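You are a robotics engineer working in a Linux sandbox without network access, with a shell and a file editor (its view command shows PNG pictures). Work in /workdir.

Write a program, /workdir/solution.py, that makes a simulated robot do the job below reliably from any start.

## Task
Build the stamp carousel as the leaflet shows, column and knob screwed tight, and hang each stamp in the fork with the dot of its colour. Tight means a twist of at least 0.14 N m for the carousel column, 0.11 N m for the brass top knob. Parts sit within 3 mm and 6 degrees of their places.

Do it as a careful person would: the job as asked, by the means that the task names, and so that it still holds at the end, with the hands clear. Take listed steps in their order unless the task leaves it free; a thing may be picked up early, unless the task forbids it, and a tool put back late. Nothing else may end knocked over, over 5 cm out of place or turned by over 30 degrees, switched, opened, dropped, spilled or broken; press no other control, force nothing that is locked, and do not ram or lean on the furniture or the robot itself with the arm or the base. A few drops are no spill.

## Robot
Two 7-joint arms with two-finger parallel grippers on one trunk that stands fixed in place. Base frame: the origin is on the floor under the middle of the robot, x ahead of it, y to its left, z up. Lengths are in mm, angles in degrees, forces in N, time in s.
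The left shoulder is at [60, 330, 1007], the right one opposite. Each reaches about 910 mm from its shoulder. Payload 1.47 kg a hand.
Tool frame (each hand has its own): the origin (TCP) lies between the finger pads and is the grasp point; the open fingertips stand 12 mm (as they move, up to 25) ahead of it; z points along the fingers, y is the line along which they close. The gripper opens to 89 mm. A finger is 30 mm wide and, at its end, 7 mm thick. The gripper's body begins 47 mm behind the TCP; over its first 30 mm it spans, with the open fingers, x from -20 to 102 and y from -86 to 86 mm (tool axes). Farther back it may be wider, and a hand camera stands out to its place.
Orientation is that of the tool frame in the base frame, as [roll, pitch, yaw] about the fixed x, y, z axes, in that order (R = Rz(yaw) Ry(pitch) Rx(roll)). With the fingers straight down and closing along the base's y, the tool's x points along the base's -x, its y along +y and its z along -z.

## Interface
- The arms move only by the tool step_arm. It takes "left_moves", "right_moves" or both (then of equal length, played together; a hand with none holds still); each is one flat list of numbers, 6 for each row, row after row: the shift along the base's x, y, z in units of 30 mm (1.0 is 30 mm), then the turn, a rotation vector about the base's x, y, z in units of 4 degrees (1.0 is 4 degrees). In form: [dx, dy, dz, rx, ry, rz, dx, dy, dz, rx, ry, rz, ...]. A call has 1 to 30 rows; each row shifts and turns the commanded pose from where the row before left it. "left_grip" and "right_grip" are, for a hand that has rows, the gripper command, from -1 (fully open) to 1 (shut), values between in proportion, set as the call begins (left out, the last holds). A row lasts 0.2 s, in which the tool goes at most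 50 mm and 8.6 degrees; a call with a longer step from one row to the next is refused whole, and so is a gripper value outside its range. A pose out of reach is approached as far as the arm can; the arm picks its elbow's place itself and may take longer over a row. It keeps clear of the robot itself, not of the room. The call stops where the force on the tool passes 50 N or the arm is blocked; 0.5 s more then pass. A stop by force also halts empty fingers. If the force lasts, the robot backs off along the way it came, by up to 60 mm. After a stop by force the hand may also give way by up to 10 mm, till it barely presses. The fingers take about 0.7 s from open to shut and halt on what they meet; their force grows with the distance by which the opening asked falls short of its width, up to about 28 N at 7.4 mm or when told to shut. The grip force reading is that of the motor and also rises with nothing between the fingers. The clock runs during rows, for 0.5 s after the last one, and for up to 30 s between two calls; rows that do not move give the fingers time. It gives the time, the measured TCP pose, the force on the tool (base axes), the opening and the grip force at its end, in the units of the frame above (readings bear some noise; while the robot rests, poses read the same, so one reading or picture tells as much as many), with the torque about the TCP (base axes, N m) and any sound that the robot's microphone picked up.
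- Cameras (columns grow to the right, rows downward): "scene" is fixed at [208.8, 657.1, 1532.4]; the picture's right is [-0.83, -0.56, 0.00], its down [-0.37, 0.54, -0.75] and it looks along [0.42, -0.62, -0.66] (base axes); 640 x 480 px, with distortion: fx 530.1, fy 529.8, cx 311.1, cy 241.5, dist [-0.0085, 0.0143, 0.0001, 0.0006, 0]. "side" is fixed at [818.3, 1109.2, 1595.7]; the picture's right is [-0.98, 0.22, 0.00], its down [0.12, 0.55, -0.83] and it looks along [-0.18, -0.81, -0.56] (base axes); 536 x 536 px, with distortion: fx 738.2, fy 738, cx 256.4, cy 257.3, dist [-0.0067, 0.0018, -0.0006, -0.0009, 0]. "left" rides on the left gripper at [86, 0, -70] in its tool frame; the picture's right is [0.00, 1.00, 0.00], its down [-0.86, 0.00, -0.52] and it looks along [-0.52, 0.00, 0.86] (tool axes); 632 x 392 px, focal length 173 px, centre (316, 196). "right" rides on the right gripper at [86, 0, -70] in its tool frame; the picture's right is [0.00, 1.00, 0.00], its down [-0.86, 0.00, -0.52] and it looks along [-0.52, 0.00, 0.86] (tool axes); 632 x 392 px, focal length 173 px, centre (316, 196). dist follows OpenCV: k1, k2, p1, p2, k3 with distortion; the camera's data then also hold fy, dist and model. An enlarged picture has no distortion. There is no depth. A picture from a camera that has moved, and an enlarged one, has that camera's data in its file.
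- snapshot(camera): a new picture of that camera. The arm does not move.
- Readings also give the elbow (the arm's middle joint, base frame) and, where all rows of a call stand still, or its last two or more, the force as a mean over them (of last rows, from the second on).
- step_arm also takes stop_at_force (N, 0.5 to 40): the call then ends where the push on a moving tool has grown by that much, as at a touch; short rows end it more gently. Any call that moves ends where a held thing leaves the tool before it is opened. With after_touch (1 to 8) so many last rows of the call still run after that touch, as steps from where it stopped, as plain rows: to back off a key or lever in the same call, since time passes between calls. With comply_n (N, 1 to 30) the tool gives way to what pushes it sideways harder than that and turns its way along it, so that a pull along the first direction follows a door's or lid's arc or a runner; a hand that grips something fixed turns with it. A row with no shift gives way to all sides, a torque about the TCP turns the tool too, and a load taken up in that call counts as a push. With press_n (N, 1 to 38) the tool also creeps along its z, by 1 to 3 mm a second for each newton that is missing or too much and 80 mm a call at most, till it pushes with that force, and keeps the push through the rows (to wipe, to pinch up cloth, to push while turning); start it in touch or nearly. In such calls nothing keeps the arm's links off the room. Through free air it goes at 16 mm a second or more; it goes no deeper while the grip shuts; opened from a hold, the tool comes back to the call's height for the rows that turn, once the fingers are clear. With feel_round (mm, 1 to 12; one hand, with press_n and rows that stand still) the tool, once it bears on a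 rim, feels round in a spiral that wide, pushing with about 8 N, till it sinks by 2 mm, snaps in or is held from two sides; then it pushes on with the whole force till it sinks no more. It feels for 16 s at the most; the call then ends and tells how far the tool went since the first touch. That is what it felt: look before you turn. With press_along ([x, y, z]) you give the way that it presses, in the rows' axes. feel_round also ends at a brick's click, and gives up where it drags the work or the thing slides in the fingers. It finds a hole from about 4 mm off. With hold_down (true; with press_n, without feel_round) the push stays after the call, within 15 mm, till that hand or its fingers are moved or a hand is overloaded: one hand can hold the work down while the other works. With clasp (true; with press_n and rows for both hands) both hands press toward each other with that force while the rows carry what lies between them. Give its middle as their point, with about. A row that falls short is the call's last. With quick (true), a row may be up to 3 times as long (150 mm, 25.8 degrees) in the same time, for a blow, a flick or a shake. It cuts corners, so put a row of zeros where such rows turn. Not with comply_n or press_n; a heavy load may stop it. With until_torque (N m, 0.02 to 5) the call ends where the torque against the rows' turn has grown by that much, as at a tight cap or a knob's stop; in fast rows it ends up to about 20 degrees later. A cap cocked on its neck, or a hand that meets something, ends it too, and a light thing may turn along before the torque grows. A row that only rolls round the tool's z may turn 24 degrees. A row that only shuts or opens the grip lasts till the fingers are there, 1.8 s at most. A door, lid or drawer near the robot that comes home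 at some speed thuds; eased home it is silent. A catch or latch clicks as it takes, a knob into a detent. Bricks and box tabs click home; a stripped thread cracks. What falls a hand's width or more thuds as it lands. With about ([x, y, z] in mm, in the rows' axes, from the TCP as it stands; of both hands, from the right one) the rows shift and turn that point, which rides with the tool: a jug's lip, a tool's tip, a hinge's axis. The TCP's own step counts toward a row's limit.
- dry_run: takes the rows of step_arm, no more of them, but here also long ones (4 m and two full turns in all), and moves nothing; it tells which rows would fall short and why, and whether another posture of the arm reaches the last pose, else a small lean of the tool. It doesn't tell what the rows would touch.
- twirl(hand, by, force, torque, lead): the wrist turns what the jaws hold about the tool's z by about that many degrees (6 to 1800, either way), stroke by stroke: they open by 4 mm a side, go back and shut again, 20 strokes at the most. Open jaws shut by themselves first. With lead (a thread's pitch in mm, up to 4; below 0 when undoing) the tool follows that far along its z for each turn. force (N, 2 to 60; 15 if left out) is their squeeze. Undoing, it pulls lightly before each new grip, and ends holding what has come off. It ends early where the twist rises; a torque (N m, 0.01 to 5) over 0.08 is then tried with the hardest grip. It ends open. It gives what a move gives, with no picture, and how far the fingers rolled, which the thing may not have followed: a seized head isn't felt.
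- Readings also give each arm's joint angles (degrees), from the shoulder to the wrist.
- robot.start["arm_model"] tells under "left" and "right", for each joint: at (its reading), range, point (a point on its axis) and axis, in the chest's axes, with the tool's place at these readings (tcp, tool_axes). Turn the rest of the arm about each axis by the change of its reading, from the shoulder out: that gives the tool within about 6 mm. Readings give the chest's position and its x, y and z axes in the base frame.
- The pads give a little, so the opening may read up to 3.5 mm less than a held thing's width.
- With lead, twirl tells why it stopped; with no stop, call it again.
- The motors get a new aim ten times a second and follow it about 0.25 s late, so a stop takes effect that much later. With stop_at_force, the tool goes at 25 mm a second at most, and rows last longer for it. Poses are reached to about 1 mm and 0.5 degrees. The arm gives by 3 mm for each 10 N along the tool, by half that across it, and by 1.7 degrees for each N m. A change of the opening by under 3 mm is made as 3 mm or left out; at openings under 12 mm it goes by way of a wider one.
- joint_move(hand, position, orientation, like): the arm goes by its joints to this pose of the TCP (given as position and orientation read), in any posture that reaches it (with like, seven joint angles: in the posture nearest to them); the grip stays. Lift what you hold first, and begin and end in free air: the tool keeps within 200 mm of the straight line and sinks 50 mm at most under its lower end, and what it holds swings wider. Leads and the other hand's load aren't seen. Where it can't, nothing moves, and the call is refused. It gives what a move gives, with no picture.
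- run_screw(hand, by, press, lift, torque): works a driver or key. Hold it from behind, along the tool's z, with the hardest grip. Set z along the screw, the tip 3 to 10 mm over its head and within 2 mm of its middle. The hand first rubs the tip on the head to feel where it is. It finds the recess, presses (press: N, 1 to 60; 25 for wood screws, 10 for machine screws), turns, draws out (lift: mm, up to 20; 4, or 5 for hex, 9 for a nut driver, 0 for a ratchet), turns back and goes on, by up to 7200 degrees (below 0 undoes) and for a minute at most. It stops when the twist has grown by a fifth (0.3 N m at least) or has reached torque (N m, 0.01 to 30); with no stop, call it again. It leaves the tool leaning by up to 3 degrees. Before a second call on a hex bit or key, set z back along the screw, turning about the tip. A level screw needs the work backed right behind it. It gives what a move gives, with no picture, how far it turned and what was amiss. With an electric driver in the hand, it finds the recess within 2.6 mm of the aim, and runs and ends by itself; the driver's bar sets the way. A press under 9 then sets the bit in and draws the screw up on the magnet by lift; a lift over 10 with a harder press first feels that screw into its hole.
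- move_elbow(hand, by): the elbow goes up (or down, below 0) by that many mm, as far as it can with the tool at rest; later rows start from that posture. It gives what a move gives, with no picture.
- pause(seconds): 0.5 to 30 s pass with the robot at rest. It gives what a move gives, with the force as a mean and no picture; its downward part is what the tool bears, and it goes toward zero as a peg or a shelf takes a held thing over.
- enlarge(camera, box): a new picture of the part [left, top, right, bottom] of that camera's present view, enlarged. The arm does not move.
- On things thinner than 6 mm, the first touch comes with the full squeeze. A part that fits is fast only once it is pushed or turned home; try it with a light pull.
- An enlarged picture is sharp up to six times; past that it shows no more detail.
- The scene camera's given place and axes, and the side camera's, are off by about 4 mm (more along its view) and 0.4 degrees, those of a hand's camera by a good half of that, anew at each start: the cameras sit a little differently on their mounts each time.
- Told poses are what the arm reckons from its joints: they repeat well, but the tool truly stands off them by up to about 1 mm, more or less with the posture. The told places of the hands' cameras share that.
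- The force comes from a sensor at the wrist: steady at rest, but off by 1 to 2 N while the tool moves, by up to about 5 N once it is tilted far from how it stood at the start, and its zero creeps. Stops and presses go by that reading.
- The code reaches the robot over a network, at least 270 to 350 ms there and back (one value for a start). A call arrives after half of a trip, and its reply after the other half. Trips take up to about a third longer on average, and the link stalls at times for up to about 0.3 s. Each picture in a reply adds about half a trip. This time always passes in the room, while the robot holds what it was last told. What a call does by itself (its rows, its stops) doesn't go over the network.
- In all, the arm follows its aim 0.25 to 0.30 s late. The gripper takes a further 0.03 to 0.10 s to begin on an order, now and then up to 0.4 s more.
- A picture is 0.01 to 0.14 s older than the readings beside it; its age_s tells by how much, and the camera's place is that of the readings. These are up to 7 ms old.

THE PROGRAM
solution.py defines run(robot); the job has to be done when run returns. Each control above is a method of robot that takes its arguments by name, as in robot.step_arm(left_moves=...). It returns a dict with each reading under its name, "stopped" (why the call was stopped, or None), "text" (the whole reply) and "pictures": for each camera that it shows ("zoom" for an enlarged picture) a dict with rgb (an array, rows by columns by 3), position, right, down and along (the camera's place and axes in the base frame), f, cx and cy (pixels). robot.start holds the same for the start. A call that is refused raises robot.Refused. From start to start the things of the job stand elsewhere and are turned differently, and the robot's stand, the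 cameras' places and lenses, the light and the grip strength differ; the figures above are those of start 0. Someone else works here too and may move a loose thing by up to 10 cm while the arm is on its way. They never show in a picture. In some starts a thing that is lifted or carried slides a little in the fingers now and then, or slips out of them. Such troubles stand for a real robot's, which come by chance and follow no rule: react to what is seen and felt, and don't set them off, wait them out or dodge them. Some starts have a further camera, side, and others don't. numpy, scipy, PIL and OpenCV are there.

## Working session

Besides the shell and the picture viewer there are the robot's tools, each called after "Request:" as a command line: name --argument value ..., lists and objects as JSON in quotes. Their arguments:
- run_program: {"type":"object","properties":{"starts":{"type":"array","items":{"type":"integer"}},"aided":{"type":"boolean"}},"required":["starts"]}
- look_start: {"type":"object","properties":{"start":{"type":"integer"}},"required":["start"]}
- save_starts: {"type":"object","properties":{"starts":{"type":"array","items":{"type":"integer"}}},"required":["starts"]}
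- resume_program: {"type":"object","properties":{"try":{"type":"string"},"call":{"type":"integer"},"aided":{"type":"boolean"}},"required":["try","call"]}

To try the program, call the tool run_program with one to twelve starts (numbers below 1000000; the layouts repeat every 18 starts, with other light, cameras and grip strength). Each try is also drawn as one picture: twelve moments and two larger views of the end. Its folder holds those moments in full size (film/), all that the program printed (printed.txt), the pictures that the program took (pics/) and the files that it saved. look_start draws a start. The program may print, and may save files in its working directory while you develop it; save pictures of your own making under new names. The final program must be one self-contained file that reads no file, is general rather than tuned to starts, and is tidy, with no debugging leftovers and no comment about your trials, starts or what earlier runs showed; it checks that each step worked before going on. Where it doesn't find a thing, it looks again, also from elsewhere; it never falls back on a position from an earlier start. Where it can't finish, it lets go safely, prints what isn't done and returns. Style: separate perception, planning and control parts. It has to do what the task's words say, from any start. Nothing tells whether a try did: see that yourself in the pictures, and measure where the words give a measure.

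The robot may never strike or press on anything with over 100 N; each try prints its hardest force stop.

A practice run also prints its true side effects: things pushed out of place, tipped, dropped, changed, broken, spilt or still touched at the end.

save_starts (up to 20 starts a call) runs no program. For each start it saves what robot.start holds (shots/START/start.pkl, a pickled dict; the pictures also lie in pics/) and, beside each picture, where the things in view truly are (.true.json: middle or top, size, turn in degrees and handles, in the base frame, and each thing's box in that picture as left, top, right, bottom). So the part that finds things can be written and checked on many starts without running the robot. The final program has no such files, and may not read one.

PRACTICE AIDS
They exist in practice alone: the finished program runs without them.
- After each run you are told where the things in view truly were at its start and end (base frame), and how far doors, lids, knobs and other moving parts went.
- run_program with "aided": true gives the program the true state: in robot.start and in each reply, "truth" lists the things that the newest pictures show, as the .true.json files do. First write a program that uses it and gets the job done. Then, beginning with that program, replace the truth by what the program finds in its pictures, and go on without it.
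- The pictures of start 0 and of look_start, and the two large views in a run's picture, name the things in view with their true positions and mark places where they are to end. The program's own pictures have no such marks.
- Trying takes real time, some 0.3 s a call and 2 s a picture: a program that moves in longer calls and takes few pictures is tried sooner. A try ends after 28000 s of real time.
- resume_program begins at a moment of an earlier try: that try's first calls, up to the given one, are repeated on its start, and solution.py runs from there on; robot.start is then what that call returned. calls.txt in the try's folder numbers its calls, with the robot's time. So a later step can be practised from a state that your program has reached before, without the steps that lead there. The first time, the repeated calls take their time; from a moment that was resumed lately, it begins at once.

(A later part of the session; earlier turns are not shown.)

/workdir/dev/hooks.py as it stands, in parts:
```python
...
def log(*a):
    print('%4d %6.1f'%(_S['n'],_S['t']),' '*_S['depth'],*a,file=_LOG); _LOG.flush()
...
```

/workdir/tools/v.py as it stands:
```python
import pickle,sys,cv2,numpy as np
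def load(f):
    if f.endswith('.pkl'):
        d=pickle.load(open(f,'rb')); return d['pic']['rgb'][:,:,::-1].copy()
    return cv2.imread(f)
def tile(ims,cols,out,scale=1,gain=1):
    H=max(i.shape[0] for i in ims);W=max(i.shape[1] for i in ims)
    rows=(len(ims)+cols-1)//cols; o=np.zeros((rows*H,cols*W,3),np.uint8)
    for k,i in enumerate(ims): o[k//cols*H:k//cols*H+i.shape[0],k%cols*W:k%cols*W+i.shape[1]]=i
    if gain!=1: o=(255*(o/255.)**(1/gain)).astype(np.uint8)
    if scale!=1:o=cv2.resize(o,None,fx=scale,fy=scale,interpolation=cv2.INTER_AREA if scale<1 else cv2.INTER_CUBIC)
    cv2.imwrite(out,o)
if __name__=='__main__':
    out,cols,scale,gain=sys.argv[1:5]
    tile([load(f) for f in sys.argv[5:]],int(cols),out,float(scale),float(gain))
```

Request:
run_program --starts '[0,1,2,3,4,5,6,7,8,9,10,11]' --aided true

```text
start 0: the program ran to its end; ended at 1228 s after 456 calls; force stops 0; side effects: none; picture: runs/014_start0/film.png
truly, at the start (base frame, mm): iron carousel foot middle [675.0, 92.0, 819.0], turned 159.0 degrees; carousel wheel middle [571.0, 346.0, 811.0], turned -111.0 degrees; red office stamp middle [589.0, -125.0, 837.0], turned -68.0 degrees; yellow office stamp middle [521.0, 45.0, 837.0], turned 61.0 degrees; green office stamp middle [586.0, -257.0, 837.0], turned 92.0 degrees; blue office stamp middle [708.0, -124.0, 837.0], turned -100.0 degrees; purple office stamp middle [733.0, -284.0, 837.0], turned 148.0 degrees; black office stamp middle [790.0, -194.0, 837.0], turned -102.0 degrees; carousel column middle [729.0, 321.0, 869.0], turned 5.0 degrees; brass top knob middle [761.0, 393.0, 813.0], turned 35.0 degrees
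truly, at the end (base frame, mm): iron carousel foot middle [674.0, 92.0, 819.0], turned 159.0 degrees; carousel wheel middle [674.0, 93.0, 940.0], turned 165.0 degrees; red office stamp middle [589.0, -125.0, 837.0], turned -68.0 degrees; yellow office stamp middle [521.0, 45.0, 837.0], turned 61.0 degrees; green office stamp middle [586.0, -257.0, 837.0], turned 92.0 degrees; blue office stamp middle [708.0, -124.0, 837.0], turned -100.0 degrees; purple office stamp middle [733.0, -284.0, 837.0], turned 148.0 degrees; black office stamp middle [790.0, -194.0, 837.0], turned -102.0 degrees; carousel column middle [674.0, 92.0, 894.0], turned -6.0 degrees; brass top knob middle [674.0, 92.0, 966.0], turned 23.0 degrees; stamp carousel leaflet middle [874.0, 70.0, 933.0], turned -90.0 degrees
truly, parts that move: top tissue drawer slides from 0 (shut) to 336 (open) mm: 0 at the start, 0 to 0 on the way, 0 at the end; top card drawer slides from 0 (shut) to 336 (open) mm: 0 at the start, 0 to 0 on the way, 0 at the end; third tissue drawer slides from 0 (shut) to 336 (open) mm: 0 at the start, 0 to 0 on the way, 0 at the end; third card drawer slides from 0 (shut) to 336 (open) mm: 0 at the start, 0 to 0 on the way, 0 at the end
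trouble: the red stamp could not be taken
trouble: the red stamp could not be taken
trouble: the red stamp could not be taken
trouble: the red stamp could not be taken
trouble: the red stamp could not be taken
not done: g failed 5 times
end t=1228 calls=456 cpu=37

start 1: the program ran to its end; ended at 740 s after 286 calls; force stops 0; side effects: none; picture: runs/014_start1/film.png
truly, at the start (base frame, mm): iron carousel foot middle [564.0, 144.0, 819.0], turned 4.0 degrees; carousel wheel middle [544.0, 399.0, 811.0], turned 3.0 degrees; red office stamp middle [717.0, -266.0, 837.0], turned -61.0 degrees; yellow office stamp middle [586.0, -14.0, 837.0], turned -32.0 degrees; green office stamp middle [654.0, -170.0, 837.0], turned 91.0 degrees; blue office stamp middle [509.0, -265.0, 837.0], turned -53.0 degrees; purple office stamp middle [565.0, -79.0, 837.0], turned -97.0 degrees; black office stamp middle [475.0, -63.0, 837.0], turned -99.0 degrees; carousel column middle [700.0, 287.0, 869.0], turned -37.0 degrees; brass top knob middle [465.0, 159.0, 813.0], turned -12.0 degrees
truly, at the end (base frame, mm): iron carousel foot middle [564.0, 144.0, 819.0], turned 4.0 degrees; carousel wheel middle [565.0, 144.0, 940.0], turned -135.0 degrees; red office stamp middle [717.0, -266.0, 837.0], turned -61.0 degrees; yellow office stamp middle [586.0, -14.0, 837.0], turned -32.0 degrees; green office stamp middle [654.0, -170.0, 837.0], turned 91.0 degrees; blue office stamp middle [509.0, -265.0, 837.0], turned -53.0 degrees; purple office stamp middle [565.0, -79.0, 837.0], turned -97.0 degrees; black office stamp middle [475.0, -63.0, 837.0], turned -99.0 degrees; carousel column middle [564.0, 144.0, 894.0], turned -46.0 degrees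; brass top knob middle [498.0, 358.0, 814.0], turned -14.0 degrees; top card drawer middle [598.0, 565.0, 666.0], slid to 0.0 (shut 0.0, open 336.0)
truly, parts that move: top tissue drawer slides from 0 (shut) to 336 (open) mm: 0 at the start, 0 to 0 on the way, 0 at the end; top card drawer slides from 0 (shut) to 336 (open) mm: 0 at the start, 0 to 0 on the way, 0 at the end; third tissue drawer slides from 0 (shut) to 336 (open) mm: 0 at the start, 0 to 0 on the way, 0 at the end; third card drawer slides from 0 (shut) to 336 (open) mm: 0 at the start, 0 to 0 on the way, 0 at the end
trouble: the grip on the knob failed
trouble: the knob was not found
trouble: the knob was not found
trouble: the knob was not found
trouble: the knob was not found
not done: g failed 5 times
end t=739 calls=286 cpu=24

start 2: the program ran to its end; ended at 1339 s after 528 calls; force stops 0; side effects: none; picture: runs/014_start2/film.png
truly, at the start (base frame, mm): iron carousel foot middle [675.0, -134.0, 819.0], turned 20.0 degrees; carousel wheel middle [645.0, 46.0, 811.0], turned -97.0 degrees; red office stamp middle [700.0, -414.0, 837.0], turned 88.0 degrees; yellow office stamp middle [656.0, -276.0, 837.0], turned 103.0 degrees; green office stamp middle [728.0, -305.0, 837.0], turned 15.0 degrees; blue office stamp middle [556.0, -230.0, 837.0], turned 102.0 degrees; purple office stamp middle [609.0, -394.0, 837.0], turned -97.0 degrees; black office stamp middle [762.0, -408.0, 837.0], turned 86.0 degrees; carousel column middle [765.0, 55.0, 869.0], turned -32.0 degrees; brass top knob middle [695.0, 166.0, 813.0], turned -161.0 degrees
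truly, at the end (base frame, mm): iron carousel foot middle [675.0, -134.0, 819.0], turned 20.0 degrees; carousel wheel middle [675.0, -134.0, 940.0], turned 164.0 degrees; red office stamp middle [690.0, -79.0, 916.0], turned 164.0 degrees; yellow office stamp middle [636.0, -93.0, 916.0], turned -136.0 degrees; green office stamp middle [621.0, -148.0, 916.0], turned -75.0 degrees; blue office stamp middle [660.0, -187.0, 916.0], turned -15.0 degrees; purple office stamp middle [714.0, -174.0, 916.0], turned 41.0 degrees; black office stamp middle [734.0, -119.0, 918.0], turned 115.0 degrees; carousel column middle [675.0, -134.0, 894.0], turned -89.0 degrees; brass top knob middle [675.0, -134.0, 966.0], turned 169.0 degrees
truly, parts that move: top tissue drawer slides from 0 (shut) to 336 (open) mm: 0 at the start, 0 to 0 on the way, 0 at the end; top card drawer slides from 0 (shut) to 336 (open) mm: 0 at the start, 0 to 0 on the way, 0 at the end; third tissue drawer slides from 0 (shut) to 336 (open) mm: 0 at the start, 0 to 0 on the way, 0 at the end; third card drawer slides from 0 (shut) to 336 (open) mm: 0 at the start, 0 to 0 on the way, 0 at the end
trouble: the column would not go on
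trouble: the wheel could not be taken
trouble: the fingers met something on the way to the yellow stamp
end t=1338 calls=528 cpu=37

start 3: the program ran to its end; ended at 970 s after 478 calls; force stops 0; side effects: wj column is still touched; picture: runs/014_start3/film.png
truly, at the start (base frame, mm): iron carousel foot middle [635.0, 9.0, 819.0], turned -103.0 degrees; carousel wheel middle [521.0, 196.0, 811.0], turned -94.0 degrees; red office stamp middle [501.0, -100.0, 837.0], turned 30.0 degrees; yellow office stamp middle [552.0, -230.0, 837.0], turned -14.0 degrees; green office stamp middle [647.0, -271.0, 837.0], turned -20.0 degrees; blue office stamp middle [740.0, -239.0, 837.0], turned 115.0 degrees; purple office stamp middle [469.0, 45.0, 837.0], turned 125.0 degrees; black office stamp middle [639.0, -119.0, 837.0], turned -118.0 degrees; carousel column middle [675.0, 300.0, 869.0], turned 31.0 degrees; brass top knob middle [579.0, 311.0, 813.0], turned -70.0 degrees
truly, at the end (base frame, mm): iron carousel foot middle [635.0, 9.0, 819.0], turned -103.0 degrees; carousel wheel middle [521.0, 196.0, 811.0], turned -94.0 degrees; red office stamp middle [501.0, -100.0, 837.0], turned 30.0 degrees; yellow office stamp middle [552.0, -230.0, 837.0], turned -14.0 degrees; green office stamp middle [647.0, -271.0, 837.0], turned -20.0 degrees; blue office stamp middle [740.0, -239.0, 837.0], turned 115.0 degrees; purple office stamp middle [469.0, 45.0, 837.0], turned 125.0 degrees; black office stamp middle [639.0, -119.0, 837.0], turned -118.0 degrees; carousel column middle [632.0, 8.0, 908.0], turned 31.0 degrees; brass top knob middle [579.0, 311.0, 813.0], turned -70.0 degrees; stamp carousel leaflet middle [831.0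, 21.0, 933.0], turned -89.0 degrees; top tissue drawer middle [598.0, -75.0, 666.0], slid to 0.0 (shut 0.0, open 336.0)
truly, parts that move: top tissue drawer slides from 0 (shut) to 336 (open) mm: 0 at the start, 0 to 0 on the way, 0 at the end; top card drawer slides from 0 (shut) to 336 (open) mm: 0 at the start, 0 to 0 on the way, 0 at the end
trouble: the column would not go on
trouble: the column would not go on
trouble: the column would not go on
trouble: the column would not go on
trouble: the column would not go on
not done: g failed 5 times
end t=970 calls=478 cpu=21

start 4: the program ran to its end; ended at 329 s after 142 calls; force stops 0; side effects: none; picture: runs/014_start4/film.png
truly, at the start (base frame, mm): iron carousel foot middle [518.0, 159.0, 819.0], turned 121.0 degrees; carousel wheel middle [470.0, 353.0, 811.0], turned -1.0 degrees; red office stamp middle [568.0, -129.0, 837.0], turned 140.0 degrees; yellow office stamp middle [626.0, -33.0, 837.0], turned -90.0 degrees; green office stamp middle [436.0, -83.0, 837.0], turned -120.0 degrees; blue office stamp middle [725.0, -192.0, 837.0], turned -54.0 degrees; purple office stamp middle [421.0, -213.0, 837.0], turned 175.0 degrees; black office stamp middle [393.0, 113.0, 837.0], turned 106.0 degrees; carousel column middle [729.0, 373.0, 869.0], turned -27.0 degrees; brass top knob middle [624.0, 286.0, 813.0], turned -22.0 degrees
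truly, at the end (base frame, mm): iron carousel foot middle [518.0, 159.0, 819.0], turned 121.0 degrees; carousel wheel middle [470.0, 353.0, 811.0], turned -1.0 degrees; red office stamp middle [568.0, -129.0, 837.0], turned 140.0 degrees; yellow office stamp middle [626.0, -33.0, 837.0], turned -90.0 degrees; green office stamp middle [436.0, -83.0, 837.0], turned -120.0 degrees; blue office stamp middle [725.0, -192.0, 837.0], turned -54.0 degrees; purple office stamp middle [421.0, -213.0, 837.0], turned 175.0 degrees; black office stamp middle [393.0, 113.0, 837.0], turned 106.0 degrees; carousel column middle [729.0, 373.0, 869.0], turned -27.0 degrees; brass top knob middle [624.0, 286.0, 813.0], turned -22.0 degrees; stamp carousel leaflet middle [774.0, 120.0, 933.0], turned -90.0 degrees; top tissue drawer middle [548.0, 25.0, 666.0], slid to 0.0 (shut 0.0, open 336.0)
truly, parts that move: top tissue drawer slides from 0 (shut) to 336 (open) mm: 0 at the start, 0 to 0 on the way, 0 at the end
trouble: the left camera's views of the foot don't agree
trouble: the left camera's views of the foot don't agree
trouble: the left camera's views of the foot don't agree
trouble: the left camera's views of the foot don't agree
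trouble: the left camera's views of the foot don't agree
not done: g failed 5 times
end t=329 calls=142 cpu=10

start 5: the program ran to its end; ended at 744 s after 357 calls; force stops 0; side effects: wj column on the floor; wj stamp blue on the floor; picture: runs/014_start5/film.png
truly, at the start (base frame, mm): iron carousel foot middle [621.0, -10.0, 819.0], turned -95.0 degrees; carousel wheel middle [578.0, 172.0, 811.0], turned 89.0 degrees; red office stamp middle [561.0, -188.0, 837.0], turned 28.0 degrees; yellow office stamp middle [652.0, -177.0, 837.0], turned -145.0 degrees; green office stamp middle [632.0, -342.0, 837.0], turned -3.0 degrees; blue office stamp middle [468.0, 69.0, 837.0], turned 102.0 degrees; purple office stamp middle [523.0, -245.0, 837.0], turned 137.0 degrees; black office stamp middle [539.0, -313.0, 837.0], turned 58.0 degrees; carousel column middle [683.0, 173.0, 869.0], turned -14.0 degrees; brass top knob middle [801.0, 284.0, 813.0], turned 83.0 degrees
truly, at the end (base frame, mm): iron carousel foot middle [621.0, -10.0, 819.0], turned -95.0 degrees; carousel wheel middle [578.0, 172.0, 811.0], turned 89.0 degrees; red office stamp middle [561.0, -188.0, 837.0], turned 28.0 degrees; yellow office stamp middle [652.0, -177.0, 837.0], turned -145.0 degrees; green office stamp middle [632.0, -342.0, 837.0], turned -3.0 degrees; blue office stamp middle [331.0, 196.0, 12.0], turned -141.0 degrees; purple office stamp middle [523.0, -245.0, 837.0], turned 137.0 degrees; black office stamp middle [539.0, -313.0, 837.0], turned 58.0 degrees; carousel column middle [465.0, 362.0, 11.0], turned 177.0 degrees; brass top knob middle [801.0, 284.0, 813.0], turned 83.0 degrees
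truly, parts that move: top tissue drawer slides from 0 (shut) to 336 (open) mm: 0 at the start, 0 to 0 on the way, 0 at the end; top card drawer slides from 0 (shut) to 336 (open) mm: 0 at the start, 0 to 0 on the way, 0 at the end; third tissue drawer slides from 0 (shut) to 336 (open) mm: 0 at the start, 0 to 0 on the way, 0 at the end
trouble: the column would not go on
trouble: the column would not go on
trouble: the column would not go on
trouble: the column slipped out of the fingers
trouble: the column was not found
not done: g failed 5 times
end t=744 calls=357 cpu=35

start 6: the program ran to its end; ended at 704 s after 208 calls; force stops 0; side effects: wj stamp red is still touched; picture: runs/014_start6/film.png
truly, at the start (base frame, mm): iron carousel foot middle [625.0, 26.0, 819.0], turned -94.0 degrees; carousel wheel middle [604.0, 302.0, 811.0], turned 163.0 degrees; red office stamp middle [605.0, -168.0, 837.0], turned -104.0 degrees; yellow office stamp middle [584.0, 162.0, 837.0], turned -176.0 degrees; green office stamp middle [704.0, -167.0, 837.0], turned -118.0 degrees; blue office stamp middle [673.0, -262.0, 837.0], turned -172.0 degrees; purple office stamp middle [604.0, -242.0, 837.0], turned 117.0 degrees; black office stamp middle [528.0, -91.0, 837.0], turned -120.0 degrees; carousel column middle [734.0, 259.0, 869.0], turned 4.0 degrees; brass top knob middle [629.0, -96.0, 813.0], turned -117.0 degrees
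truly, at the end (base frame, mm): iron carousel foot middle [625.0, 25.0, 819.0], turned -94.0 degrees; carousel wheel middle [625.0, 25.0, 940.0], turned -164.0 degrees; red office stamp middle [598.0, -134.0, 842.0], turned -111.0 degrees; yellow office stamp middle [584.0, 162.0, 837.0], turned -176.0 degrees; green office stamp middle [704.0, -167.0, 837.0], turned -118.0 degrees; blue office stamp middle [673.0, -262.0, 837.0], turned -172.0 degrees; purple office stamp middle [604.0, -242.0, 837.0], turned 117.0 degrees; black office stamp middle [528.0, -91.0, 837.0], turned -120.0 degrees; carousel column middle [625.0, 25.0, 894.0], turned -19.0 degrees; brass top knob middle [625.0, 25.0, 966.0], turned 156.0 degrees; top tissue drawer middle [648.0, -75.0, 666.0], slid to 0.0 (shut 0.0, open 336.0); stamp carousel leaflet middle [850.0, -3.0, 933.0], turned -88.0 degrees; third tissue drawer middle [648.0, -75.0, 499.0], slid to 0.0 (shut 0.0, open 336.0)
truly, parts that move: top tissue drawer slides from 0 (shut) to 336 (open) mm: 0 at the start, 0 to 0 on the way, 0 at the end; top card drawer slides from 0 (shut) to 336 (open) mm: 0 at the start, 0 to 0 on the way, 0 at the end; third tissue drawer slides from 0 (shut) to 336 (open) mm: 0 at the start, 0 to 0 on the way, 0 at the end; third card drawer slides from 0 (shut) to 336 (open) mm: 0 at the start, 0 to 0 on the way, 0 at the end
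trouble: the red stamp met something on its way into the fork
trouble: the table was not felt where it should be
trouble: the table was not felt where it should be
trouble: the table was not felt where it should be
trouble: the table was not felt where it should be
not done: g failed 5 times
end t=704 calls=208 cpu=21

start 7: the program ran to its end; ended at 821 s after 354 calls; force stops 0; side effects: wj knob is still touched; picture: runs/014_start7/film.png
truly, at the start (base frame, mm): iron carousel foot middle [504.0, 158.0, 819.0], turned 178.0 degrees; carousel wheel middle [482.0, 366.0, 811.0], turned 135.0 degrees; red office stamp middle [609.0, -173.0, 837.0], turned -96.0 degrees; yellow office stamp middle [431.0, -73.0, 837.0], turned -159.0 degrees; green office stamp middle [496.0, -193.0, 837.0], turned -129.0 degrees; blue office stamp middle [503.0, 25.0, 837.0], turned 75.0 degrees; purple office stamp middle [549.0, -119.0, 837.0], turned 152.0 degrees; black office stamp middle [679.0, -76.0, 837.0], turned -155.0 degrees; carousel column middle [639.0, 351.0, 869.0], turned -4.0 degrees; brass top knob middle [627.0, -1.0, 813.0], turned 131.0 degrees; stamp carousel leaflet middle [770.0, 186.0, 933.0], turned -89.0 degrees
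truly, at the end (base frame, mm): iron carousel foot middle [504.0, 159.0, 819.0], turned 177.0 degrees; carousel wheel middle [504.0, 159.0, 940.0], turned 30.0 degrees; red office stamp middle [609.0, -173.0, 837.0], turned -96.0 degrees; yellow office stamp middle [431.0, -73.0, 837.0], turned -159.0 degrees; green office stamp middle [496.0, -193.0, 837.0], turned -129.0 degrees; blue office stamp middle [503.0, 25.0, 837.0], turned 75.0 degrees; purple office stamp middle [549.0, -119.0, 837.0], turned 152.0 degrees; black office stamp middle [679.0, -76.0, 837.0], turned -155.0 degrees; carousel column middle [504.0, 159.0, 894.0], turned -130.0 degrees; brass top knob middle [627.0, 1.0, 938.0], turned 128.0 degrees; stamp carousel leaflet middle [770.0, 186.0, 933.0], turned -89.0 degrees; top tissue drawer middle [548.0, 25.0, 666.0], slid to 0.0 (shut 0.0, open 336.0)
truly, parts that move: top tissue drawer slides from 0 (shut) to 336 (open) mm: 0 at the start, 0 to 0 on the way, 0 at the end; top card drawer slides from 0 (shut) to 336 (open) mm: 0 at the start, 0 to 0 on the way, 0 at the end; third tissue drawer slides from 0 (shut) to 336 (open) mm: 0 at the start, 0 to 0 on the way, 0 at the end; third card drawer slides from 0 (shut) to 336 (open) mm: 0 at the start, 0 to 0 on the way, 0 at the end
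trouble: the column would not go on
trouble: the column would not go on
trouble: the left hand did not get there (None)
trouble: the left hand did not get there (None)
trouble: the left hand did not get there (None)
trouble: the left hand did not get there (None)
trouble: the left hand did not get there (None)
not done: g failed 5 times
end t=820 calls=354 cpu=20

start 8: the program ran to its end; ended at 716 s after 206 calls; force stops 0; side effects: wj stamp red is still touched; picture: runs/014_start8/film.png
truly, at the start (base frame, mm): iron carousel foot middle [524.0, 93.0, 819.0], turned -77.0 degrees; carousel wheel middle [569.0, 287.0, 811.0], turned 85.0 degrees; red office stamp middle [486.0, -77.0, 837.0], turned 170.0 degrees; yellow office stamp middle [702.0, -259.0, 837.0], turned -145.0 degrees; green office stamp middle [577.0, -253.0, 837.0], turned 170.0 degrees; blue office stamp middle [543.0, -33.0, 837.0], turned 73.0 degrees; purple office stamp middle [673.0, -90.0, 837.0], turned -166.0 degrees; black office stamp middle [564.0, -180.0, 837.0], turned -38.0 degrees; carousel column middle [693.0, 168.0, 869.0], turned 24.0 degrees; brass top knob middle [714.0, 275.0, 813.0], turned -41.0 degrees
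truly, at the end (base frame, mm): iron carousel foot middle [524.0, 93.0, 819.0], turned -77.0 degrees; carousel wheel middle [524.0, 92.0, 940.0], turned 163.0 degrees; red office stamp middle [535.0, -65.0, 841.0], turned -165.0 degrees; yellow office stamp middle [702.0, -259.0, 837.0], turned -145.0 degrees; green office stamp middle [577.0, -253.0, 837.0], turned 170.0 degrees; blue office stamp middle [661.0, 159.0, 837.0], turned 90.0 degrees; purple office stamp middle [673.0, -90.0, 837.0], turned -166.0 degrees; black office stamp middle [564.0, -180.0, 837.0], turned -38.0 degrees; carousel column middle [524.0, 93.0, 894.0], turned 38.0 degrees; brass top knob middle [524.0, 93.0, 966.0], turned 23.0 degrees; top tissue drawer middle [598.0, -75.0, 666.0], slid to 0.0 (shut 0.0, open 336.0); stamp carousel leaflet middle [824.0, 20.0, 933.0], turned -90.0 degrees; third tissue drawer middle [598.0, -75.0, 499.0], slid to 0.0 (shut 0.0, open 336.0)
truly, parts that move: top tissue drawer slides from 0 (shut) to 336 (open) mm: 0 at the start, 0 to 0 on the way, 0 at the end; top card drawer slides from 0 (shut) to 336 (open) mm: 0 at the start, 0 to 0 on the way, 0 at the end; third tissue drawer slides from 0 (shut) to 336 (open) mm: 0 at the start, 0 to 0 on the way, 0 at the end; third card drawer slides from 0 (shut) to 336 (open) mm: 0 at the start, 0 to 0 on the way, 0 at the end
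trouble: the red stamp met something on its way into the fork
trouble: the table was not felt where it should be
trouble: the table was not felt where it should be
trouble: the table was not felt where it should be
trouble: the table was not felt where it should be
not done: g failed 5 times
end t=716 calls=206 cpu=21

start 9: the program ran to its end; ended at 1087 s after 371 calls; force stops 0; side effects: none; picture: runs/014_start9/film.png
truly, at the start (base frame, mm): iron carousel foot middle [523.0, -110.0, 819.0], turned -173.0 degrees; carousel wheel middle [547.0, 148.0, 811.0], turned 121.0 degrees; red office stamp middle [571.0, -336.0, 837.0], turned 77.0 degrees; yellow office stamp middle [684.0, -329.0, 837.0], turned -120.0 degrees; green office stamp middle [624.0, -272.0, 837.0], turned -4.0 degrees; blue office stamp middle [639.0, -73.0, 837.0], turned 178.0 degrees; purple office stamp middle [494.0, -257.0, 837.0], turned 130.0 degrees; black office stamp middle [520.0, -393.0, 837.0], turned -169.0 degrees; carousel column middle [686.0, 193.0, 869.0], turned 11.0 degrees; brass top knob middle [740.0, 229.0, 813.0], turned 106.0 degrees
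truly, at the end (base frame, mm): iron carousel foot middle [523.0, -110.0, 819.0], turned -173.0 degrees; carousel wheel middle [523.0, -111.0, 940.0], turned 76.0 degrees; red office stamp middle [578.0, -125.0, 916.0], turned 76.0 degrees; yellow office stamp middle [562.0, -71.0, 916.0], turned 138.0 degrees; green office stamp middle [507.0, -57.0, 916.0], turned -165.0 degrees; blue office stamp middle [468.0, -97.0, 916.0], turned -105.0 degrees; purple office stamp middle [483.0, -153.0, 916.0], turned -44.0 degrees; black office stamp middle [539.0, -166.0, 916.0], turned 16.0 degrees; carousel column middle [523.0, -110.0, 894.0], turned -50.0 degrees; brass top knob middle [523.0, -110.0, 965.0], turned 1.0 degrees
truly, parts that move: top tissue drawer slides from 0 (shut) to 336 (open) mm: 0 at the start, 0 to 0 on the way, 0 at the end; top card drawer slides from 0 (shut) to 336 (open) mm: 0 at the start, 0 to 0 on the way, 0 at the end; third tissue drawer slides from 0 (shut) to 336 (open) mm: 0 at the start, 0 to 0 on the way, 0 at the end; third card drawer slides from 0 (shut) to 336 (open) mm: 0 at the start, 0 to 0 on the way, 0 at the end
trouble: the yellow stamp does not hang right
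trouble: the yellow stamp does not hang right
trouble: the yellow stamp does not hang right
trouble: the yellow stamp does not hang right
end t=1087 calls=371 cpu=29

start 10: the program ran to its end; ended at 1386 s after 552 calls; force stops 0; side effects: none; picture: runs/014_start10/film.png
truly, at the start (base frame, mm): iron carousel foot middle [525.0, -22.0, 819.0], turned -9.0 degrees; carousel wheel middle [561.0, 170.0, 811.0], turned -84.0 degrees; red office stamp middle [496.0, -234.0, 837.0], turned -22.0 degrees; yellow office stamp middle [749.0, -276.0, 837.0], turned -66.0 degrees; green office stamp middle [578.0, -224.0, 837.0], turned 81.0 degrees; blue office stamp middle [626.0, -161.0, 837.0], turned 117.0 degrees; purple office stamp middle [544.0, -160.0, 837.0], turned 2.0 degrees; black office stamp middle [485.0, -347.0, 837.0], turned -173.0 degrees; carousel column middle [683.0, 208.0, 869.0], turned -4.0 degrees; brass top knob middle [431.0, 150.0, 813.0], turned 175.0 degrees
truly, at the end (base frame, mm): iron carousel foot middle [525.0, -22.0, 819.0], turned -9.0 degrees; carousel wheel middle [525.0, -22.0, 940.0], turned -74.0 degrees; red office stamp middle [469.0, -38.0, 916.0], turned -73.0 degrees; yellow office stamp middle [511.0, -75.0, 916.0], turned -18.0 degrees; green office stamp middle [565.0, -60.0, 916.0], turned 46.0 degrees; blue office stamp middle [578.0, -5.0, 916.0], turned 107.0 degrees; purple office stamp middle [539.0, 33.0, 916.0], turned 167.0 degrees; black office stamp middle [483.0, 17.0, 916.0], turned -133.0 degrees; carousel column middle [525.0, -22.0, 894.0], turned -22.0 degrees; brass top knob middle [525.0, -22.0, 966.0], turned 176.0 degrees
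truly, parts that move: top tissue drawer slides from 0 (shut) to 336 (open) mm: 0 at the start, 0 to 0 on the way, 0 at the end; top card drawer slides from 0 (shut) to 336 (open) mm: 0 at the start, 0 to 0 on the way, 0 at the end; third tissue drawer slides from 0 (shut) to 336 (open) mm: 0 at the start, 0 to 0 on the way, 0 at the end; third card drawer slides from 0 (shut) to 336 (open) mm: 0 at the start, 0 to 0 on the way, 0 at the end
trouble: the column would not go on
trouble: the column would not go on
trouble: the column would not go on
end t=1386 calls=552 cpu=29

start 11: the program ran to its end; ended at 206 s after 80 calls; force stops 0; side effects: wj column is still touched; picture: runs/014_start11/film.png
truly, at the start (base frame, mm): iron carousel foot middle [587.0, 6.0, 819.0], turned -1.0 degrees; carousel wheel middle [548.0, 190.0, 811.0], turned 8.0 degrees; red office stamp middle [603.0, -205.0, 837.0], turned -86.0 degrees; yellow office stamp middle [595.0, -365.0, 837.0], turned 53.0 degrees; green office stamp middle [527.0, -220.0, 837.0], turned 71.0 degrees; blue office stamp middle [480.0, -86.0, 837.0], turned -90.0 degrees; purple office stamp middle [604.0, -97.0, 837.0], turned 47.0 degrees; black office stamp middle [654.0, -347.0, 837.0], turned -3.0 degrees; carousel column middle [805.0, 199.0, 869.0], turned 3.0 degrees; brass top knob middle [680.0, 105.0, 813.0], turned -24.0 degrees
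truly, at the end (base frame, mm): iron carousel foot middle [587.0, 6.0, 819.0], turned -1.0 degrees; carousel wheel middle [548.0, 190.0, 811.0], turned 8.0 degrees; red office stamp middle [603.0, -205.0, 837.0], turned -86.0 degrees; yellow office stamp middle [595.0, -365.0, 837.0], turned 53.0 degrees; green office stamp middle [527.0, -220.0, 837.0], turned 71.0 degrees; blue office stamp middle [480.0, -86.0, 837.0], turned -90.0 degrees; purple office stamp middle [604.0, -97.0, 837.0], turned 47.0 degrees; black office stamp middle [654.0, -347.0, 837.0], turned -3.0 degrees; carousel column middle [553.0, -144.0, 872.0], turned 47.0 degrees; brass top knob middle [680.0, 105.0, 813.0], turned -24.0 degrees; stamp carousel leaflet middle [799.0, -151.0, 933.0], turned -90.0 degrees; top tissue drawer middle [598.0, -125.0, 666.0], slid to 0.0 (shut 0.0, open 336.0); third tissue drawer middle [598.0, -125.0, 499.0], slid to 0.0 (shut 0.0, open 336.0)
truly, parts that move: top tissue drawer slides from 0 (shut) to 336 (open) mm: 0 at the start, 0 to 0 on the way, 0 at the end; top card drawer slides from 0 (shut) to 336 (open) mm: 0 at the start, 0 to 0 on the way, 0 at the end; third tissue drawer slides from 0 (shut) to 336 (open) mm: 0 at the start, 0 to 0 on the way, 0 at the end
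trouble: the table was not felt where it should be
trouble: the table was not felt where it should be
trouble: there is no free way for the left hand
trouble: there is no free way for the left hand
trouble: the table was not felt where it should be
not done: g failed 5 times
end t=206 calls=80 cpu=17
```

```bash
cd /workdir; cat > tools/lg.sh <<'E'
#!/bin/bash
# lg.sh run from to : compact log between calls
awk -v a=$2 -v b=$3 '$1>=a && $1<=b' runs/$1/log.txt | sed -E 's/^ *([0-9]+) +[0-9.]+ +/\1 /; s/ el [0-9.]+ J \[[^]]*\]//; s/ +/ /g; s/STOP stopped in row ([0-9]+) \([a-z]+ hand\):/STOP \1/; s/\{.stop_at_force.: ([0-9.]+)\}/f\1/; s/step_ //' | cut -c1-${4:-170}
E
chmod +x tools/lg.sh; grep -h "< calibrate\|seen" runs/014_start3/log.txt | head -12 | cut -c14-150; grep -n "STEP 2" runs/014_start3/log.txt; tools/lg.sh 014_start3 54 100 | grep -v "poke"
```

```text
 < calibrate None cam [-0.88  2.27  3.04] [ 0.16  0.29 -0.1 ] foot ERR [-0.44  0.08  0.  ] yaw 0.0 tilt 0
 < calibrate None cam [-1.33 -0.01 -6.59] [-0.18  0.06  0.08] foot ERR [-0.15 -0.37  0.  ] yaw 0.0 tilt 0
 seen wheel 0.89 [520.4 195.7 800. ] 55.3/0.0 ERR [-0.6  -0.32 -0.5 ] yaw -0.7 tilt 0
 seen red stamp 0.84 [501.  -99.5 800. ] 30.8/0.0 ERR [-0.02  0.53  0.  ] yaw 0.8 tilt 0
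 seen yellow stamp 0.81 [ 551.3 -229.2  800. ] 165.9/0.0 ERR [-0.69  0.82  0.  ] yaw 179.9 tilt 0
 seen green stamp 0.85 [ 645.9 -270.5  800. ] 159.4/0.0 ERR [-1.09  0.45  0.  ] yaw 179.4 tilt 0
 seen blue stamp 0.86 [ 738.8 -238.6  800. ] -63.8/0.0 ERR [-1.23  0.43  0.  ] yaw -178.8 tilt 0
 seen purple stamp 0.84 [469.   43.7 800. ] -56.7/0.0 ERR [ 0.01 -1.31  0.  ] yaw 178.3 tilt 0
 seen black stamp 0.71 [ 637.9 -119.   800. ] 63.2/0.0 ERR [-1.14 -0.04  0.  ] yaw -178.8 tilt 0
 seen knob 0.80 [578.4 310.1 800. ] -0.0/0.0 ERR [-0.57 -0.9   0.3 ] yaw 0.0 tilt 0
 seen column 0.85 [674.9 299.3 800. ] -0.0/0.0 ERR [-0.06 -0.75  0.5 ] yaw 0.0 tilt 0
     seen column 0.76 [675.9 299.9 800. ] -0.0/0.0 ERR [ 0.91 -0.08  0.5 ] yaw 0.0 tilt 0
49:  51  121.3  === STEP 2 call 51
55 seen column 0.76 [675.9 299.9 800. ] -0.0/0.0 ERR [ 0.91 -0.08 0.5 ] yaw 0.0 tilt 0
55 > grip column [ 0. -0. 105.5] -180.0/180.0
56 . l 5 [676.3 300.1 972.6 -0.2 -0.1] F [0.8 0. 0.3] tw 0.010 w 43.9 
57 . l 18 f4.0 [675.8 300.2 906.3 -0.2 -0.1] F [ 0.4 -0.3 0.4] tw -0.000 w 43.9 
58 . l 3 [675.8 300.3 906.5 -0.2 -0.1] F [ 0.5 -0.3 0.2] tw 0.010 w 43.9 
59 . l 1 {'left_grip': 1.0} [675.8 300.2 906.5 -0.2 -0.1] F [ 0.3 -0.4 0.5] tw 0.010 w 22.1 
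60 . l 6 [675.9 299.6 931.3 -0.2 -0.1] F [ 0.5 -0.2 -0.8] tw -0.000 w 22.1 
60 < pick True 
60 < fetch [634.9 8.6 824. ] -30.0/0.0 
60 > measure_carousel foot [634.8 8.7 930.5 -30.2 -0.1] (60,-30)
61 . l 23 [578.6 -23.3 967.3 29.7 0.1] F [ 0.5 -0.2 -0.7] tw -0.000 w 21.6 
63 . l 22 [602.9 65.1 966.9 -60. 0.1] F [ 0.4 0.2 -0.9] tw 0.010 w 21.6 
64 near foot 0.95 d [-0.41 0.45 0. ] ERR [-0.55 0.07 0. ] yaw 0.0 tilt 0
64 < measure_carousel None [634.4 9.1 800. ] -0.0/0.0 ERR [-0.55 0.07 0. ] yaw 0.0 tilt 0
65 . l 14 [635. 9. 960.7 -30.4 -0.2] F [ 0.8 -0.1 -0.7] tw -0.000 w 21.6 
66 infingers 0.61 before ERR [ 0.25 -0.01 3.02] yaw 0.0 tilt 0
66 load column d [-0.03 -0.16 1.97] rot [ 0.11 -4.4 -0. ] end [-7.16 -0.34 1.71] w 21.6 ERR [-1.48 1.02 0.8 ] yaw 0.0 tilt 0
67 . l 5 [633.6 9.1 952.7 -30.4 4.3] F [ 0.6 0. -1. ] tw 0.016 w 21.6 
68 . l 4 [635. 11.7 951.9 -30.4 4.3] F [ 0.5 -0.2 -1.2] tw 0.007 w 21.6 
69 . l 9 f3.0 [634.9 11.6 948. -30.3 4.5] F [0.6 0. 0.9] tw 0.006 w 21.6 STOP 7 touch
70 . l 4 [633.4 9.1 949.3 -30.4 4.5] F [ 0.8 0.1 -0.7] tw 0.004 w 21.6 
71 . l 7 f3.0 [633.4 9.5 947.8 -29.8 4.8] F [ 0.5 -0.3 0.9] tw 0.010 w 21.6 STOP 6 touch
72 . l 4 [633.2 9.7 949.8 -29.8 4.3] F [ 0.4 -0.1 -1.1] tw 0.008 w 21.6 
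73 . l 7 f3.0 [633.4 9.5 948. -29.8 4.3] F [ 0.6 -0.2 0.7] tw 0.009 w 21.6 STOP 7 touch
74 . l 4 [633.5 9.2 949.5 -29.8 4.3] F [ 0.4 -0.1 -0.9] tw 0.006 w 21.6 
75 . l 7 f3.0 [633.7 9.3 947.8 -29.8 4.3] F [ 0.8 -0.2 0.5] tw -0.014 w 21.6 STOP 6 touch
76 . l 4 [633.1 9.6 949.6 -29.8 4.3] F [ 0.8 -0.1 -1.2] tw 0.005 w 21.6 
77 . l 7 f3.0 [633.4 9.1 948. -29.8 4.3] F [ 0.4 -0.4 0.3] tw 0.011 w 21.6 STOP 6 touch
78 . l 4 [633.3 9.4 949.8 -29.8 4.3] F [ 0.7 -0.1 -1.1] tw 0.006 w 21.6 
79 . l 7 f3.0 [633. 9.4 948. -29.8 4.5] F [ 0.8 -0.2 0.8] tw 0.007 w 21.6 STOP 6 touch
80 . l 4 [632.9 9.8 949.8 -30.1 4.4] F [ 0.8 0.1 -1.1] tw 0.014 w 21.6 
81 . l 7 f3.0 [633. 9.9 947.9 -30.1 4.7] F [ 1.2 -0.3 0.9] tw 0.005 w 21.6 STOP 6 touch
82 . l 4 [632.6 8.9 949.9 -30.1 4.1] F [ 0.8 -0.1 -1.2] tw 0.017 w 21.6 
83 . l 7 f3.0 [632.6 8.7 947.9 -30.1 4.2] F [ 0.6 -0.1 0.5] tw 0.018 w 21.6 STOP 6 touch
84 . l 4 [632.9 9.6 949.8 -30.1 4.1] F [ 0.4 -0.2 -0.7] tw 0.010 w 21.6 
85 . l 7 f3.0 [632.6 9.7 948. -30.1 4.1] F [0.7 0. 0.6] tw 0.006 w 21.6 STOP 6 touch
86 . l 4 [634.1 10.1 949.9 -30.1 4.1] F [ 0.6 -0.2 -1.4] tw 0.008 w 21.6 
87 . l 7 f3.0 [634.4 10.2 947.8 -30.1 4.2] F [ 0.8 -0.4 0.5] tw 0.020 w 21.6 STOP 6 touch
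88 . l 4 [633.2 8.1 950.2 -30.1 4.1] F [ 0.8 0. -1. ] tw 0.005 w 21.6 
89 . l 7 f3.0 [633.6 8. 948. -30.3 4.3] F [ 0.9 -0.2 0.5] tw 0.007 w 21.6 STOP 6 touch
90 . l 4 [633.3 10.4 949.7 -30.3 4.3] F [ 0.6 -0.2 -1. ] tw 0.017 w 21.6 
91 . l 7 f3.0 [633.6 10.4 947.9 -30.3 4.3] F [ 0.8 -0.3 0.7] tw 0.009 w 21.6 STOP 6 touch
92 . l 4 [634.5 8.5 949.6 -30.3 4.3] F [ 0.5 -0.2 -0.7] tw 0.018 w 21.6 
93 . l 7 f3.0 [634.9 8.3 948. -30.3 4.3] F [ 0.7 -0.4 0.8] tw 0.021 w 21.6 STOP 6 touch
94 . l 4 [632.2 9.7 949.6 -30.3 4.3] F [ 0.5 -0.4 -0.7] tw 0.010 w 21.6 
95 . l 7 f3.0 [632.2 9.8 947.7 -30.3 4.6] F [ 0.8 -0.2 0.6] tw 0.007 w 21.6 STOP 7 touch
96 . l 4 [634.7 9.6 949.8 -30.3 4.5] F [ 0.6 -0.6 -0.8] tw 0.013 w 21.6 
97 . l 7 f3.0 [635. 9.2 948.1 -30.3 4.6] F [ 0.5 -0.4 0.7] tw 0.022 w 21.6 STOP 6 touch
98 . l 4 [632.3 10.8 949.7 -30.3 4.6] F [ 0.6 -0.2 -1. ] tw 0.008 w 21.6 
99 . l 7 f3.0 [632.3 10.9 947.8 -30.3 4.6] F [ 0.5 -0.8 0.8] tw 0.005 w 21.6 STOP 6 touch
100 . l 4 [632.2 9. 949.4 -30.3 4.6] F [ 0.6 -0.2 -0.8] tw 0.019 w 21.6 
```

```bash
cd /workdir && for s in 0 1 2 3 5 6 7 8 9 10 11; do grep -h "infingers\| load " runs/014_start$s/log.txt | sed -E 's/^ *([0-9]+) +[0-9.]+ +/\1 /; s/ +/ /g' | paste - - | grep "column\|knob\|wheel" | sed -E "s/^/s$s /; s/infingers //; s/\t[0-9]+ load//; s/yaw 0.0 //g; s/end \[[^]]*\]//" | cut -c1-175; done; python3 tools/v.py view/a.png 2 1 1 runs/014_start3/fit/0066_column.jpg runs/014_start3/fit/0055_column.jpg
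```

```text
s0 66 0.58 before ERR [ 3.29 -0.63 0.27] tilt 0 column d [ 0.03 -0.17 0.64] rot [-0.36 -0.16 -0. ]  w 22.0 ERR [ 3.62 -0.71 -0.54] tilt 0
s0 96 0.80 before ERR [ 1.68 -0.99 0.33] yaw 8.9 tilt 1 wheel d [ 0.63 -0.15 0.18] rot [-0.04 -0.15 8.54]  w 24.0 ERR [ 2.33 -1.67 0.22] yaw 0.3 tilt 1
s0 120 0.76 before ERR [2. 0.14 0.22] tilt 0 knob d [-0. -0.12 0.19] rot [0.03 0.2 0. ]  w 27.2 ERR [ 2.32 -0.06 0.01] tilt 0
s1 66 0.56 before ERR [-0.31 0.06 0.74] tilt 0 column d [0.16 0.83 1.16] rot [ 0.23 -0.37 -0. ]  w 22.1 ERR [ 0.07 -0.86 -0.46] tilt 0
s1 101 0.58 before ERR [-0.75 0.24 0.09] tilt 1 knob d [0.35 0.32 0.33] rot [-0.06 0.15 0. ]  w 27.1 ERR [ 0.21 -0.57 -0.53] tilt 1
s1 120 0.82 before ERR [-0.43 1.1 0.14] yaw 7.7 tilt 0 wheel d [0.24 0.57 0.46] rot [0.01 0.01 8.06]  w 24.0 ERR [-0.85 0.23 -0.47] yaw -0.3 tilt 0
s2 61 0.49 before ERR [-0.96 0.32 -0.34] tilt 0 column d [ 0.29 -0.08 1.39] rot [-0.19 -0.16 0. ]  w 22.0 ERR [ 0.23 -0.57 -1.41] tilt 0
s2 92 0.55 before ERR [-0.43 0.97 0.54] tilt 0 column d [-0.25 -0.18 -1.04] rot [-0.23 -4.31 0.01]  w 22.0 ERR [-2.46 -0.15 0.9 ] tilt 0
s2 158 0.48 before ERR [-1.92 -0.25 1.42] tilt 3 column d [-0.75 -0.1 2.21] rot [0.01 3.53 0. ]  w 22.0 ERR [-1.06 0.22 -1.17] tilt 3
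s2 177 0.53 before ERR [-0.49 0.84 0.49] tilt 0 column d [-0.23 -0.22 0.44] rot [-0.29 -0.19 -0. ]  w 22.0 ERR [-0.71 0.96 -0.34] tilt 0
s2 306 0.79 before ERR [-0.84 0.47 0.02] yaw -7.9 tilt 0 wheel d [ 0.13 -0.18 -0.08] rot [ 0.01 0.18 -8.05]  w 23.9 ERR [-0.5 0.65 -0.22] yaw 0.1 tilt 0
s2 326 0.68 before ERR [-0.54 0.42 -0.51] tilt 0 knob d [-0.05 -0.06 0.57] rot [ 0.02 0.58 -0. ]  w 27.2 ERR [-0.36 0.13 -1.37] tilt 0
s2 349 0.73 before ERR [-0.23 0.09 0.39] tilt 0 knob d [-0.05 -0.13 0.18] rot [ 0.03 0.13 -0. ]  w 27.6 ERR [-0.48 -0.02 0.02] tilt 0
s3 66 0.61 before ERR [ 0.25 -0.01 3.02] tilt 0 column d [-0.03 -0.16 1.97] rot [ 0.11 -4.4 -0. ]  w 21.6 ERR [-1.48 1.02 0.8 ] tilt 0
s3 132 0.63 before ERR [-0.58 0.44 0.82] tilt 3 column d [ 1.57 0.15 -0.37] rot [-0.08 2.2 -0. ]  w 21.6 ERR [ 2.11 -0.65 0.87] tilt 3
s3 154 0.60 before ERR [ 0.69 -0.97 0.2 ] tilt 0 column d [ 0.07 -0.15 -1.11] rot [ 0.19 -4.25 -0.01]  w 22.1 ERR [-0.84 -0.01 1.07] tilt 0
s3 220 0.59 before ERR [-0.62 0.05 1.66] tilt 3 column d [0.47 0.12 0.6 ] rot [-0.18 1.75 -0. ]  w 22.1 ERR [ 0.55 -0.48 0.76] tilt 3
s3 242 0.58 before ERR [ 0.16 -0.41 0.51] tilt 0 column d [ 0.08 -0.18 -0.8 ] rot [ 0.1 -4.31 -0. ]  w 22.1 ERR [-1.17 0.56 0.96] tilt 0
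s3 308 0.62 before ERR [-1.06 0.5 1.38] tilt 3 column d [1.03 0.18 0.64] rot [-0.19 2.54 -0. ]  w 22.1 ERR [ 1.13 -0.07 0.49] tilt 3
s3 327 0.55 before ERR [-0.16 -0.49 0.48] tilt 0 column d [-0.81 -0.27 -0.09] rot [ 0.1 -4.09 -0. ]  w 22.1 ERR [-2.06 1.06 0.84] tilt 0
s3 393 0.52 before ERR [-2.39 0.34 -0.1 ] tilt 3 column d [ 0.14 0.04 -0.07] rot [ 0.2 -0.55 -0. ]  w 22.1 ERR [-2.45 0.4 -0.15] tilt 3
s3 415 0.60 before ERR [-0.15 -0.7 -0.38] tilt 0 column d [ 3.93 -0.08 -2.25] rot [ 0.32 -5.91 -0.02]  w 21.6 ERR [ 1.17 -1.35 1.97] tilt 0
s5 65 0.64 before ERR [ 0.13 -1.23 0.54] tilt 0 column d [-0.19 -0.18 -0.15] rot [-0.02 -4.03 0. ]  w 22.0 ERR [-0.75 0.05 0.62] tilt 0
s5 131 0.75 before ERR [-1.37 0.08 0.81] tilt 3 column d [ 1.62 -0.09 -0.23] rot [0.03 2.31 0. ]  w 22.0 ERR [ 0.85 -1.47 0.62] tilt 3
s5 150 0.63 before ERR [ 0.4 -1.02 0.53] tilt 0 column d [-1.09 -0.23 -0.37] rot [-0.05 -3.94 0. ]  w 22.0 ERR [-1.23 0.68 0.33] tilt 0
s5 216 0.74 before ERR [-1.64 0.6 0.71] tilt 3 column d [ 1.36 -0.05 0.31] rot [0.1 2.17 0. ]  w 22.0 ERR [ 0.51 -0.85 0.14] tilt 3
s5 238 0.57 before ERR [-0.48 -0.7 0.54] tilt 0 column d [-1.02 -0.02 0.75] rot [-0.4 -4. 0.01]  w 21.6 ERR [-2.58 1.1 -0.2 ] tilt 0
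s5 304 0.74 before ERR [-2.47 1.14 -0.49] tilt 3 column d [ 2.47 -0.23 -0.7 ] rot [0.42 2.29 0.01]  w 21.6 ERR [ 0.71 -0.88 -0.1 ] tilt 3
s6 62 0.70 before ERR [0.6 0.2 0.3] tilt 0 column d [-0.16 0.16 0.95] rot [ 0.13 -0.34 -0. ]  w 22.1 ERR [ 0.33 0.23 -0.86] tilt 0
s6 84 0.52 before ERR [ 0.93 -0.19 -0.48] tilt 0 column d [0.66 0.14 0.26] rot [-0.09 -0.35 0. ]  w 22.1 ERR [ 1.27 -0.5 -0.86] tilt 0
s6 110 0.61 before ERR [ 0.25 -0.32 0.2 ] tilt 0 knob d [-0.04 0.11 0.35] rot [-0.03 0.3 -0. ]  w 27.5 ERR [ 0.15 -0.61 -0.65] tilt 0
s6 129 0.76 before ERR [ 1.22 0.12 -0.71] yaw -8.1 tilt 0 wheel d [ 0.16 0.13 -0.22] rot [-0.01 -0.01 -7.87]  w 24.1 ERR [ 1.26 0.01 -0.38] yaw -0.2 tilt 0
s6 151 0.75 before ERR [0.85 0.42 0.29] tilt 0 knob d [0.2 0.11 0.32] rot [-0.02 0.33 -0. ]  w 27.5 ERR [ 0.9 0.05 -0.11] tilt 0
s7 67 0.62 before ERR [ 1.28 -0.73 0.74] tilt 0 column d [-2.75 0.36 2.09] rot [ 0.08 -3.58 -0. ]  w 22.0 ERR [-2.84 0.03 -1.64] tilt 0
s7 133 0.68 before ERR [-2. 0.46 -2.45] tilt 0 column d [1.33 0. 0.14] rot [0.08 0.46 0. ]  w 22.0 ERR [-0.75 -0.31 -3.12] tilt 0
s7 155 0.59 before ERR [ 0.57 -0.29 0.99] tilt 0 column d [-0.28 0.24 -0.32] rot [ 0.18 -4.47 -0.01]  w 22.0 ERR [-1.23 -0.01 1.09] tilt 0
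s7 221 0.50 before ERR [-0.52 0.52 0.53] tilt 1 column d [-0.28 0.07 0.71] rot [-0.04 -2.54 0. ]  w 22.0 ERR [-1.64 1.1 -0.63] tilt 1
s7 243 0.62 before ERR [ 1.03 -0.3 1.91] tilt 0 column d [-0.02 0.3 0.75] rot [-0.04 -4.3 0. ]  w 22.0 ERR [-0.87 -0.3 0.92] tilt 0
s7 333 0.80 before ERR [ 0.89 0.22 -0.18] yaw -0.2 tilt 0 wheel d [ 0.49 0.27 -0.15] rot [0.01 0.15 0.09]  w 26.0 ERR [ 0.55 -0.54 -0.25] yaw -0.2 tilt 0
s8 66 0.47 before ERR [ 1.79 0.05 -0.01] tilt 0 column d [-0.18 -0.2 0.98] rot [-0.36 -0.36 0. ]  w 21.8 ERR [ 1.24 0.17 -1.28] tilt 0
s8 127 0.79 before ERR [ 0.78 -0.28 -0.35] yaw -8.3 tilt 0 wheel d [ 0.16 -0.17 -0.05] rot [-0.02 -0.2 -8.18]  w 24.1 ERR [ 0.9 -0.09 -0.34] yaw -0.1 tilt 0
s8 149 0.51 before ERR [-0.16 0.06 -0.08] tilt 1 knob d [ 0.22 -0.1 0.16] rot [0.02 0.42 0. ]  w 27.8 ERR [-0.12 -0.62 0.04] tilt 1
s9 66 0.54 before ERR [ 0.01 -0.37 -0.06] tilt 0 column d [0.26 0.27 1.27] rot [ 0.09 -0.48 0. ]  w 22.1 ERR [ 0.3 -0.58 -1.37] tilt 0
s9 112 0.81 before ERR [-1.27 -0.01 0.58] yaw -8.0 tilt 0 wheel d [1.2 0.45 0.23] rot [ 0.1 -0.04 -8.13]  w 23.9 ERR [ 1.12 -0.07 0.28] yaw 0.2 tilt 0
s9 138 0.53 before ERR [-0.23 -0.68 -0.78] tilt 0 knob d [-0.65 0.17 0.39] rot [-0.03 2.29 -0. ]  w 27.6 ERR [-0.35 -0.72 -0.78] tilt 0
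s10 66 0.45 before ERR [-0.35 -0.03 0.46] tilt 0 column d [-1.48 -0.38 0.64] rot [-0.14 -4.08 0. ]  w 22.0 ERR [-2.53 1.55 -0.47] tilt 0
s10 132 0.66 before ERR [-0.79 2.29 0.45] tilt 2 column d [ 0.6 -0.52 2.04] rot [0.08 1.67 0. ]  w 22.0 ERR [ 0.66 1.62 -2.19] tilt 2
s10 154 0.42 before ERR [ 0.07 -0.36 -0.18] tilt 1 column d [-1.38 -0.23 0.49] rot [-0.07 -3.99 0. ]  w 22.0 ERR [-2.17 1.18 -0.83] tilt 1
s10 220 0.61 before ERR [-1.45 1.54 -0.57] tilt 2 column d [ 0.17 -0.49 1.58] rot [-0.02 2.39 -0. ]  w 22.0 ERR [-0.24 1.28 -2.68] tilt 2
s10 242 0.47 before ERR [ 0.4 -0.2 1.57] tilt 0 column d [-2.19 -0.33 3.21] rot [-0.12 -4.06 0. ]  w 21.5 ERR [-2.67 1.93 -2.16] tilt 0
s10 308 0.67 before ERR [-2.85 1.83 -2.43] tilt 2 column d [ 1.29 -0.56 -0.11] rot [0.08 2.33 0. ]  w 21.5 ERR [-0.45 0.93 -2.52] tilt 2
s10 330 0.53 before ERR [-0.5 0.51 -0.14] tilt 1 column d [-0.01 -0.79 1.1 ] rot [-0.26 0.1 0. ]  w 22.0 ERR [-0.15 0.9 -1.9 ] tilt 1
s10 360 0.66 before ERR [-0.86 -0.34 4.23] yaw -2.8 tilt 0 wheel d [-3.31 -0.62 7.46] rot [ 0.42 -3.4 -3.53]  w 26.0 ERR [-3.24 1.88 -3.25] yaw 0.6 tilt 0
s10 394 0.48 before ERR [-0.2 -0.38 0.57] tilt 0 knob d [ 0.33 -0.25 -0.58] rot [ 0.04 0.14 -0. ]  w 27.5 ERR [ 0.19 -0.57 0.68] tilt 0
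s11 63 0.52 before ERR [-0.3 0.1 2.13] tilt 0 column d [-3.5 -0.22 4.85] rot [-0.16 -0.02 -0. ]  w 21.5 ERR [-0.31 0.47 -3.55] tilt 0
s11 69 0.44 before ERR [-0.59 -0. -1.87] tilt 0 column d [-5.7 -0.02 2.01] rot [ -0. -14.1 0. ]  w 21.5 ERR [-6.94 6.65 -5.64] tilt 0
s11 77 0.47 before ERR [-8.31 0.64 -7.81] tilt 14 column d [ 0.15 -0. -0.19] rot [-0. -0.03 -0. ]  w 21.5 ERR [-7.77 0.92 -7.55] tilt 14
```

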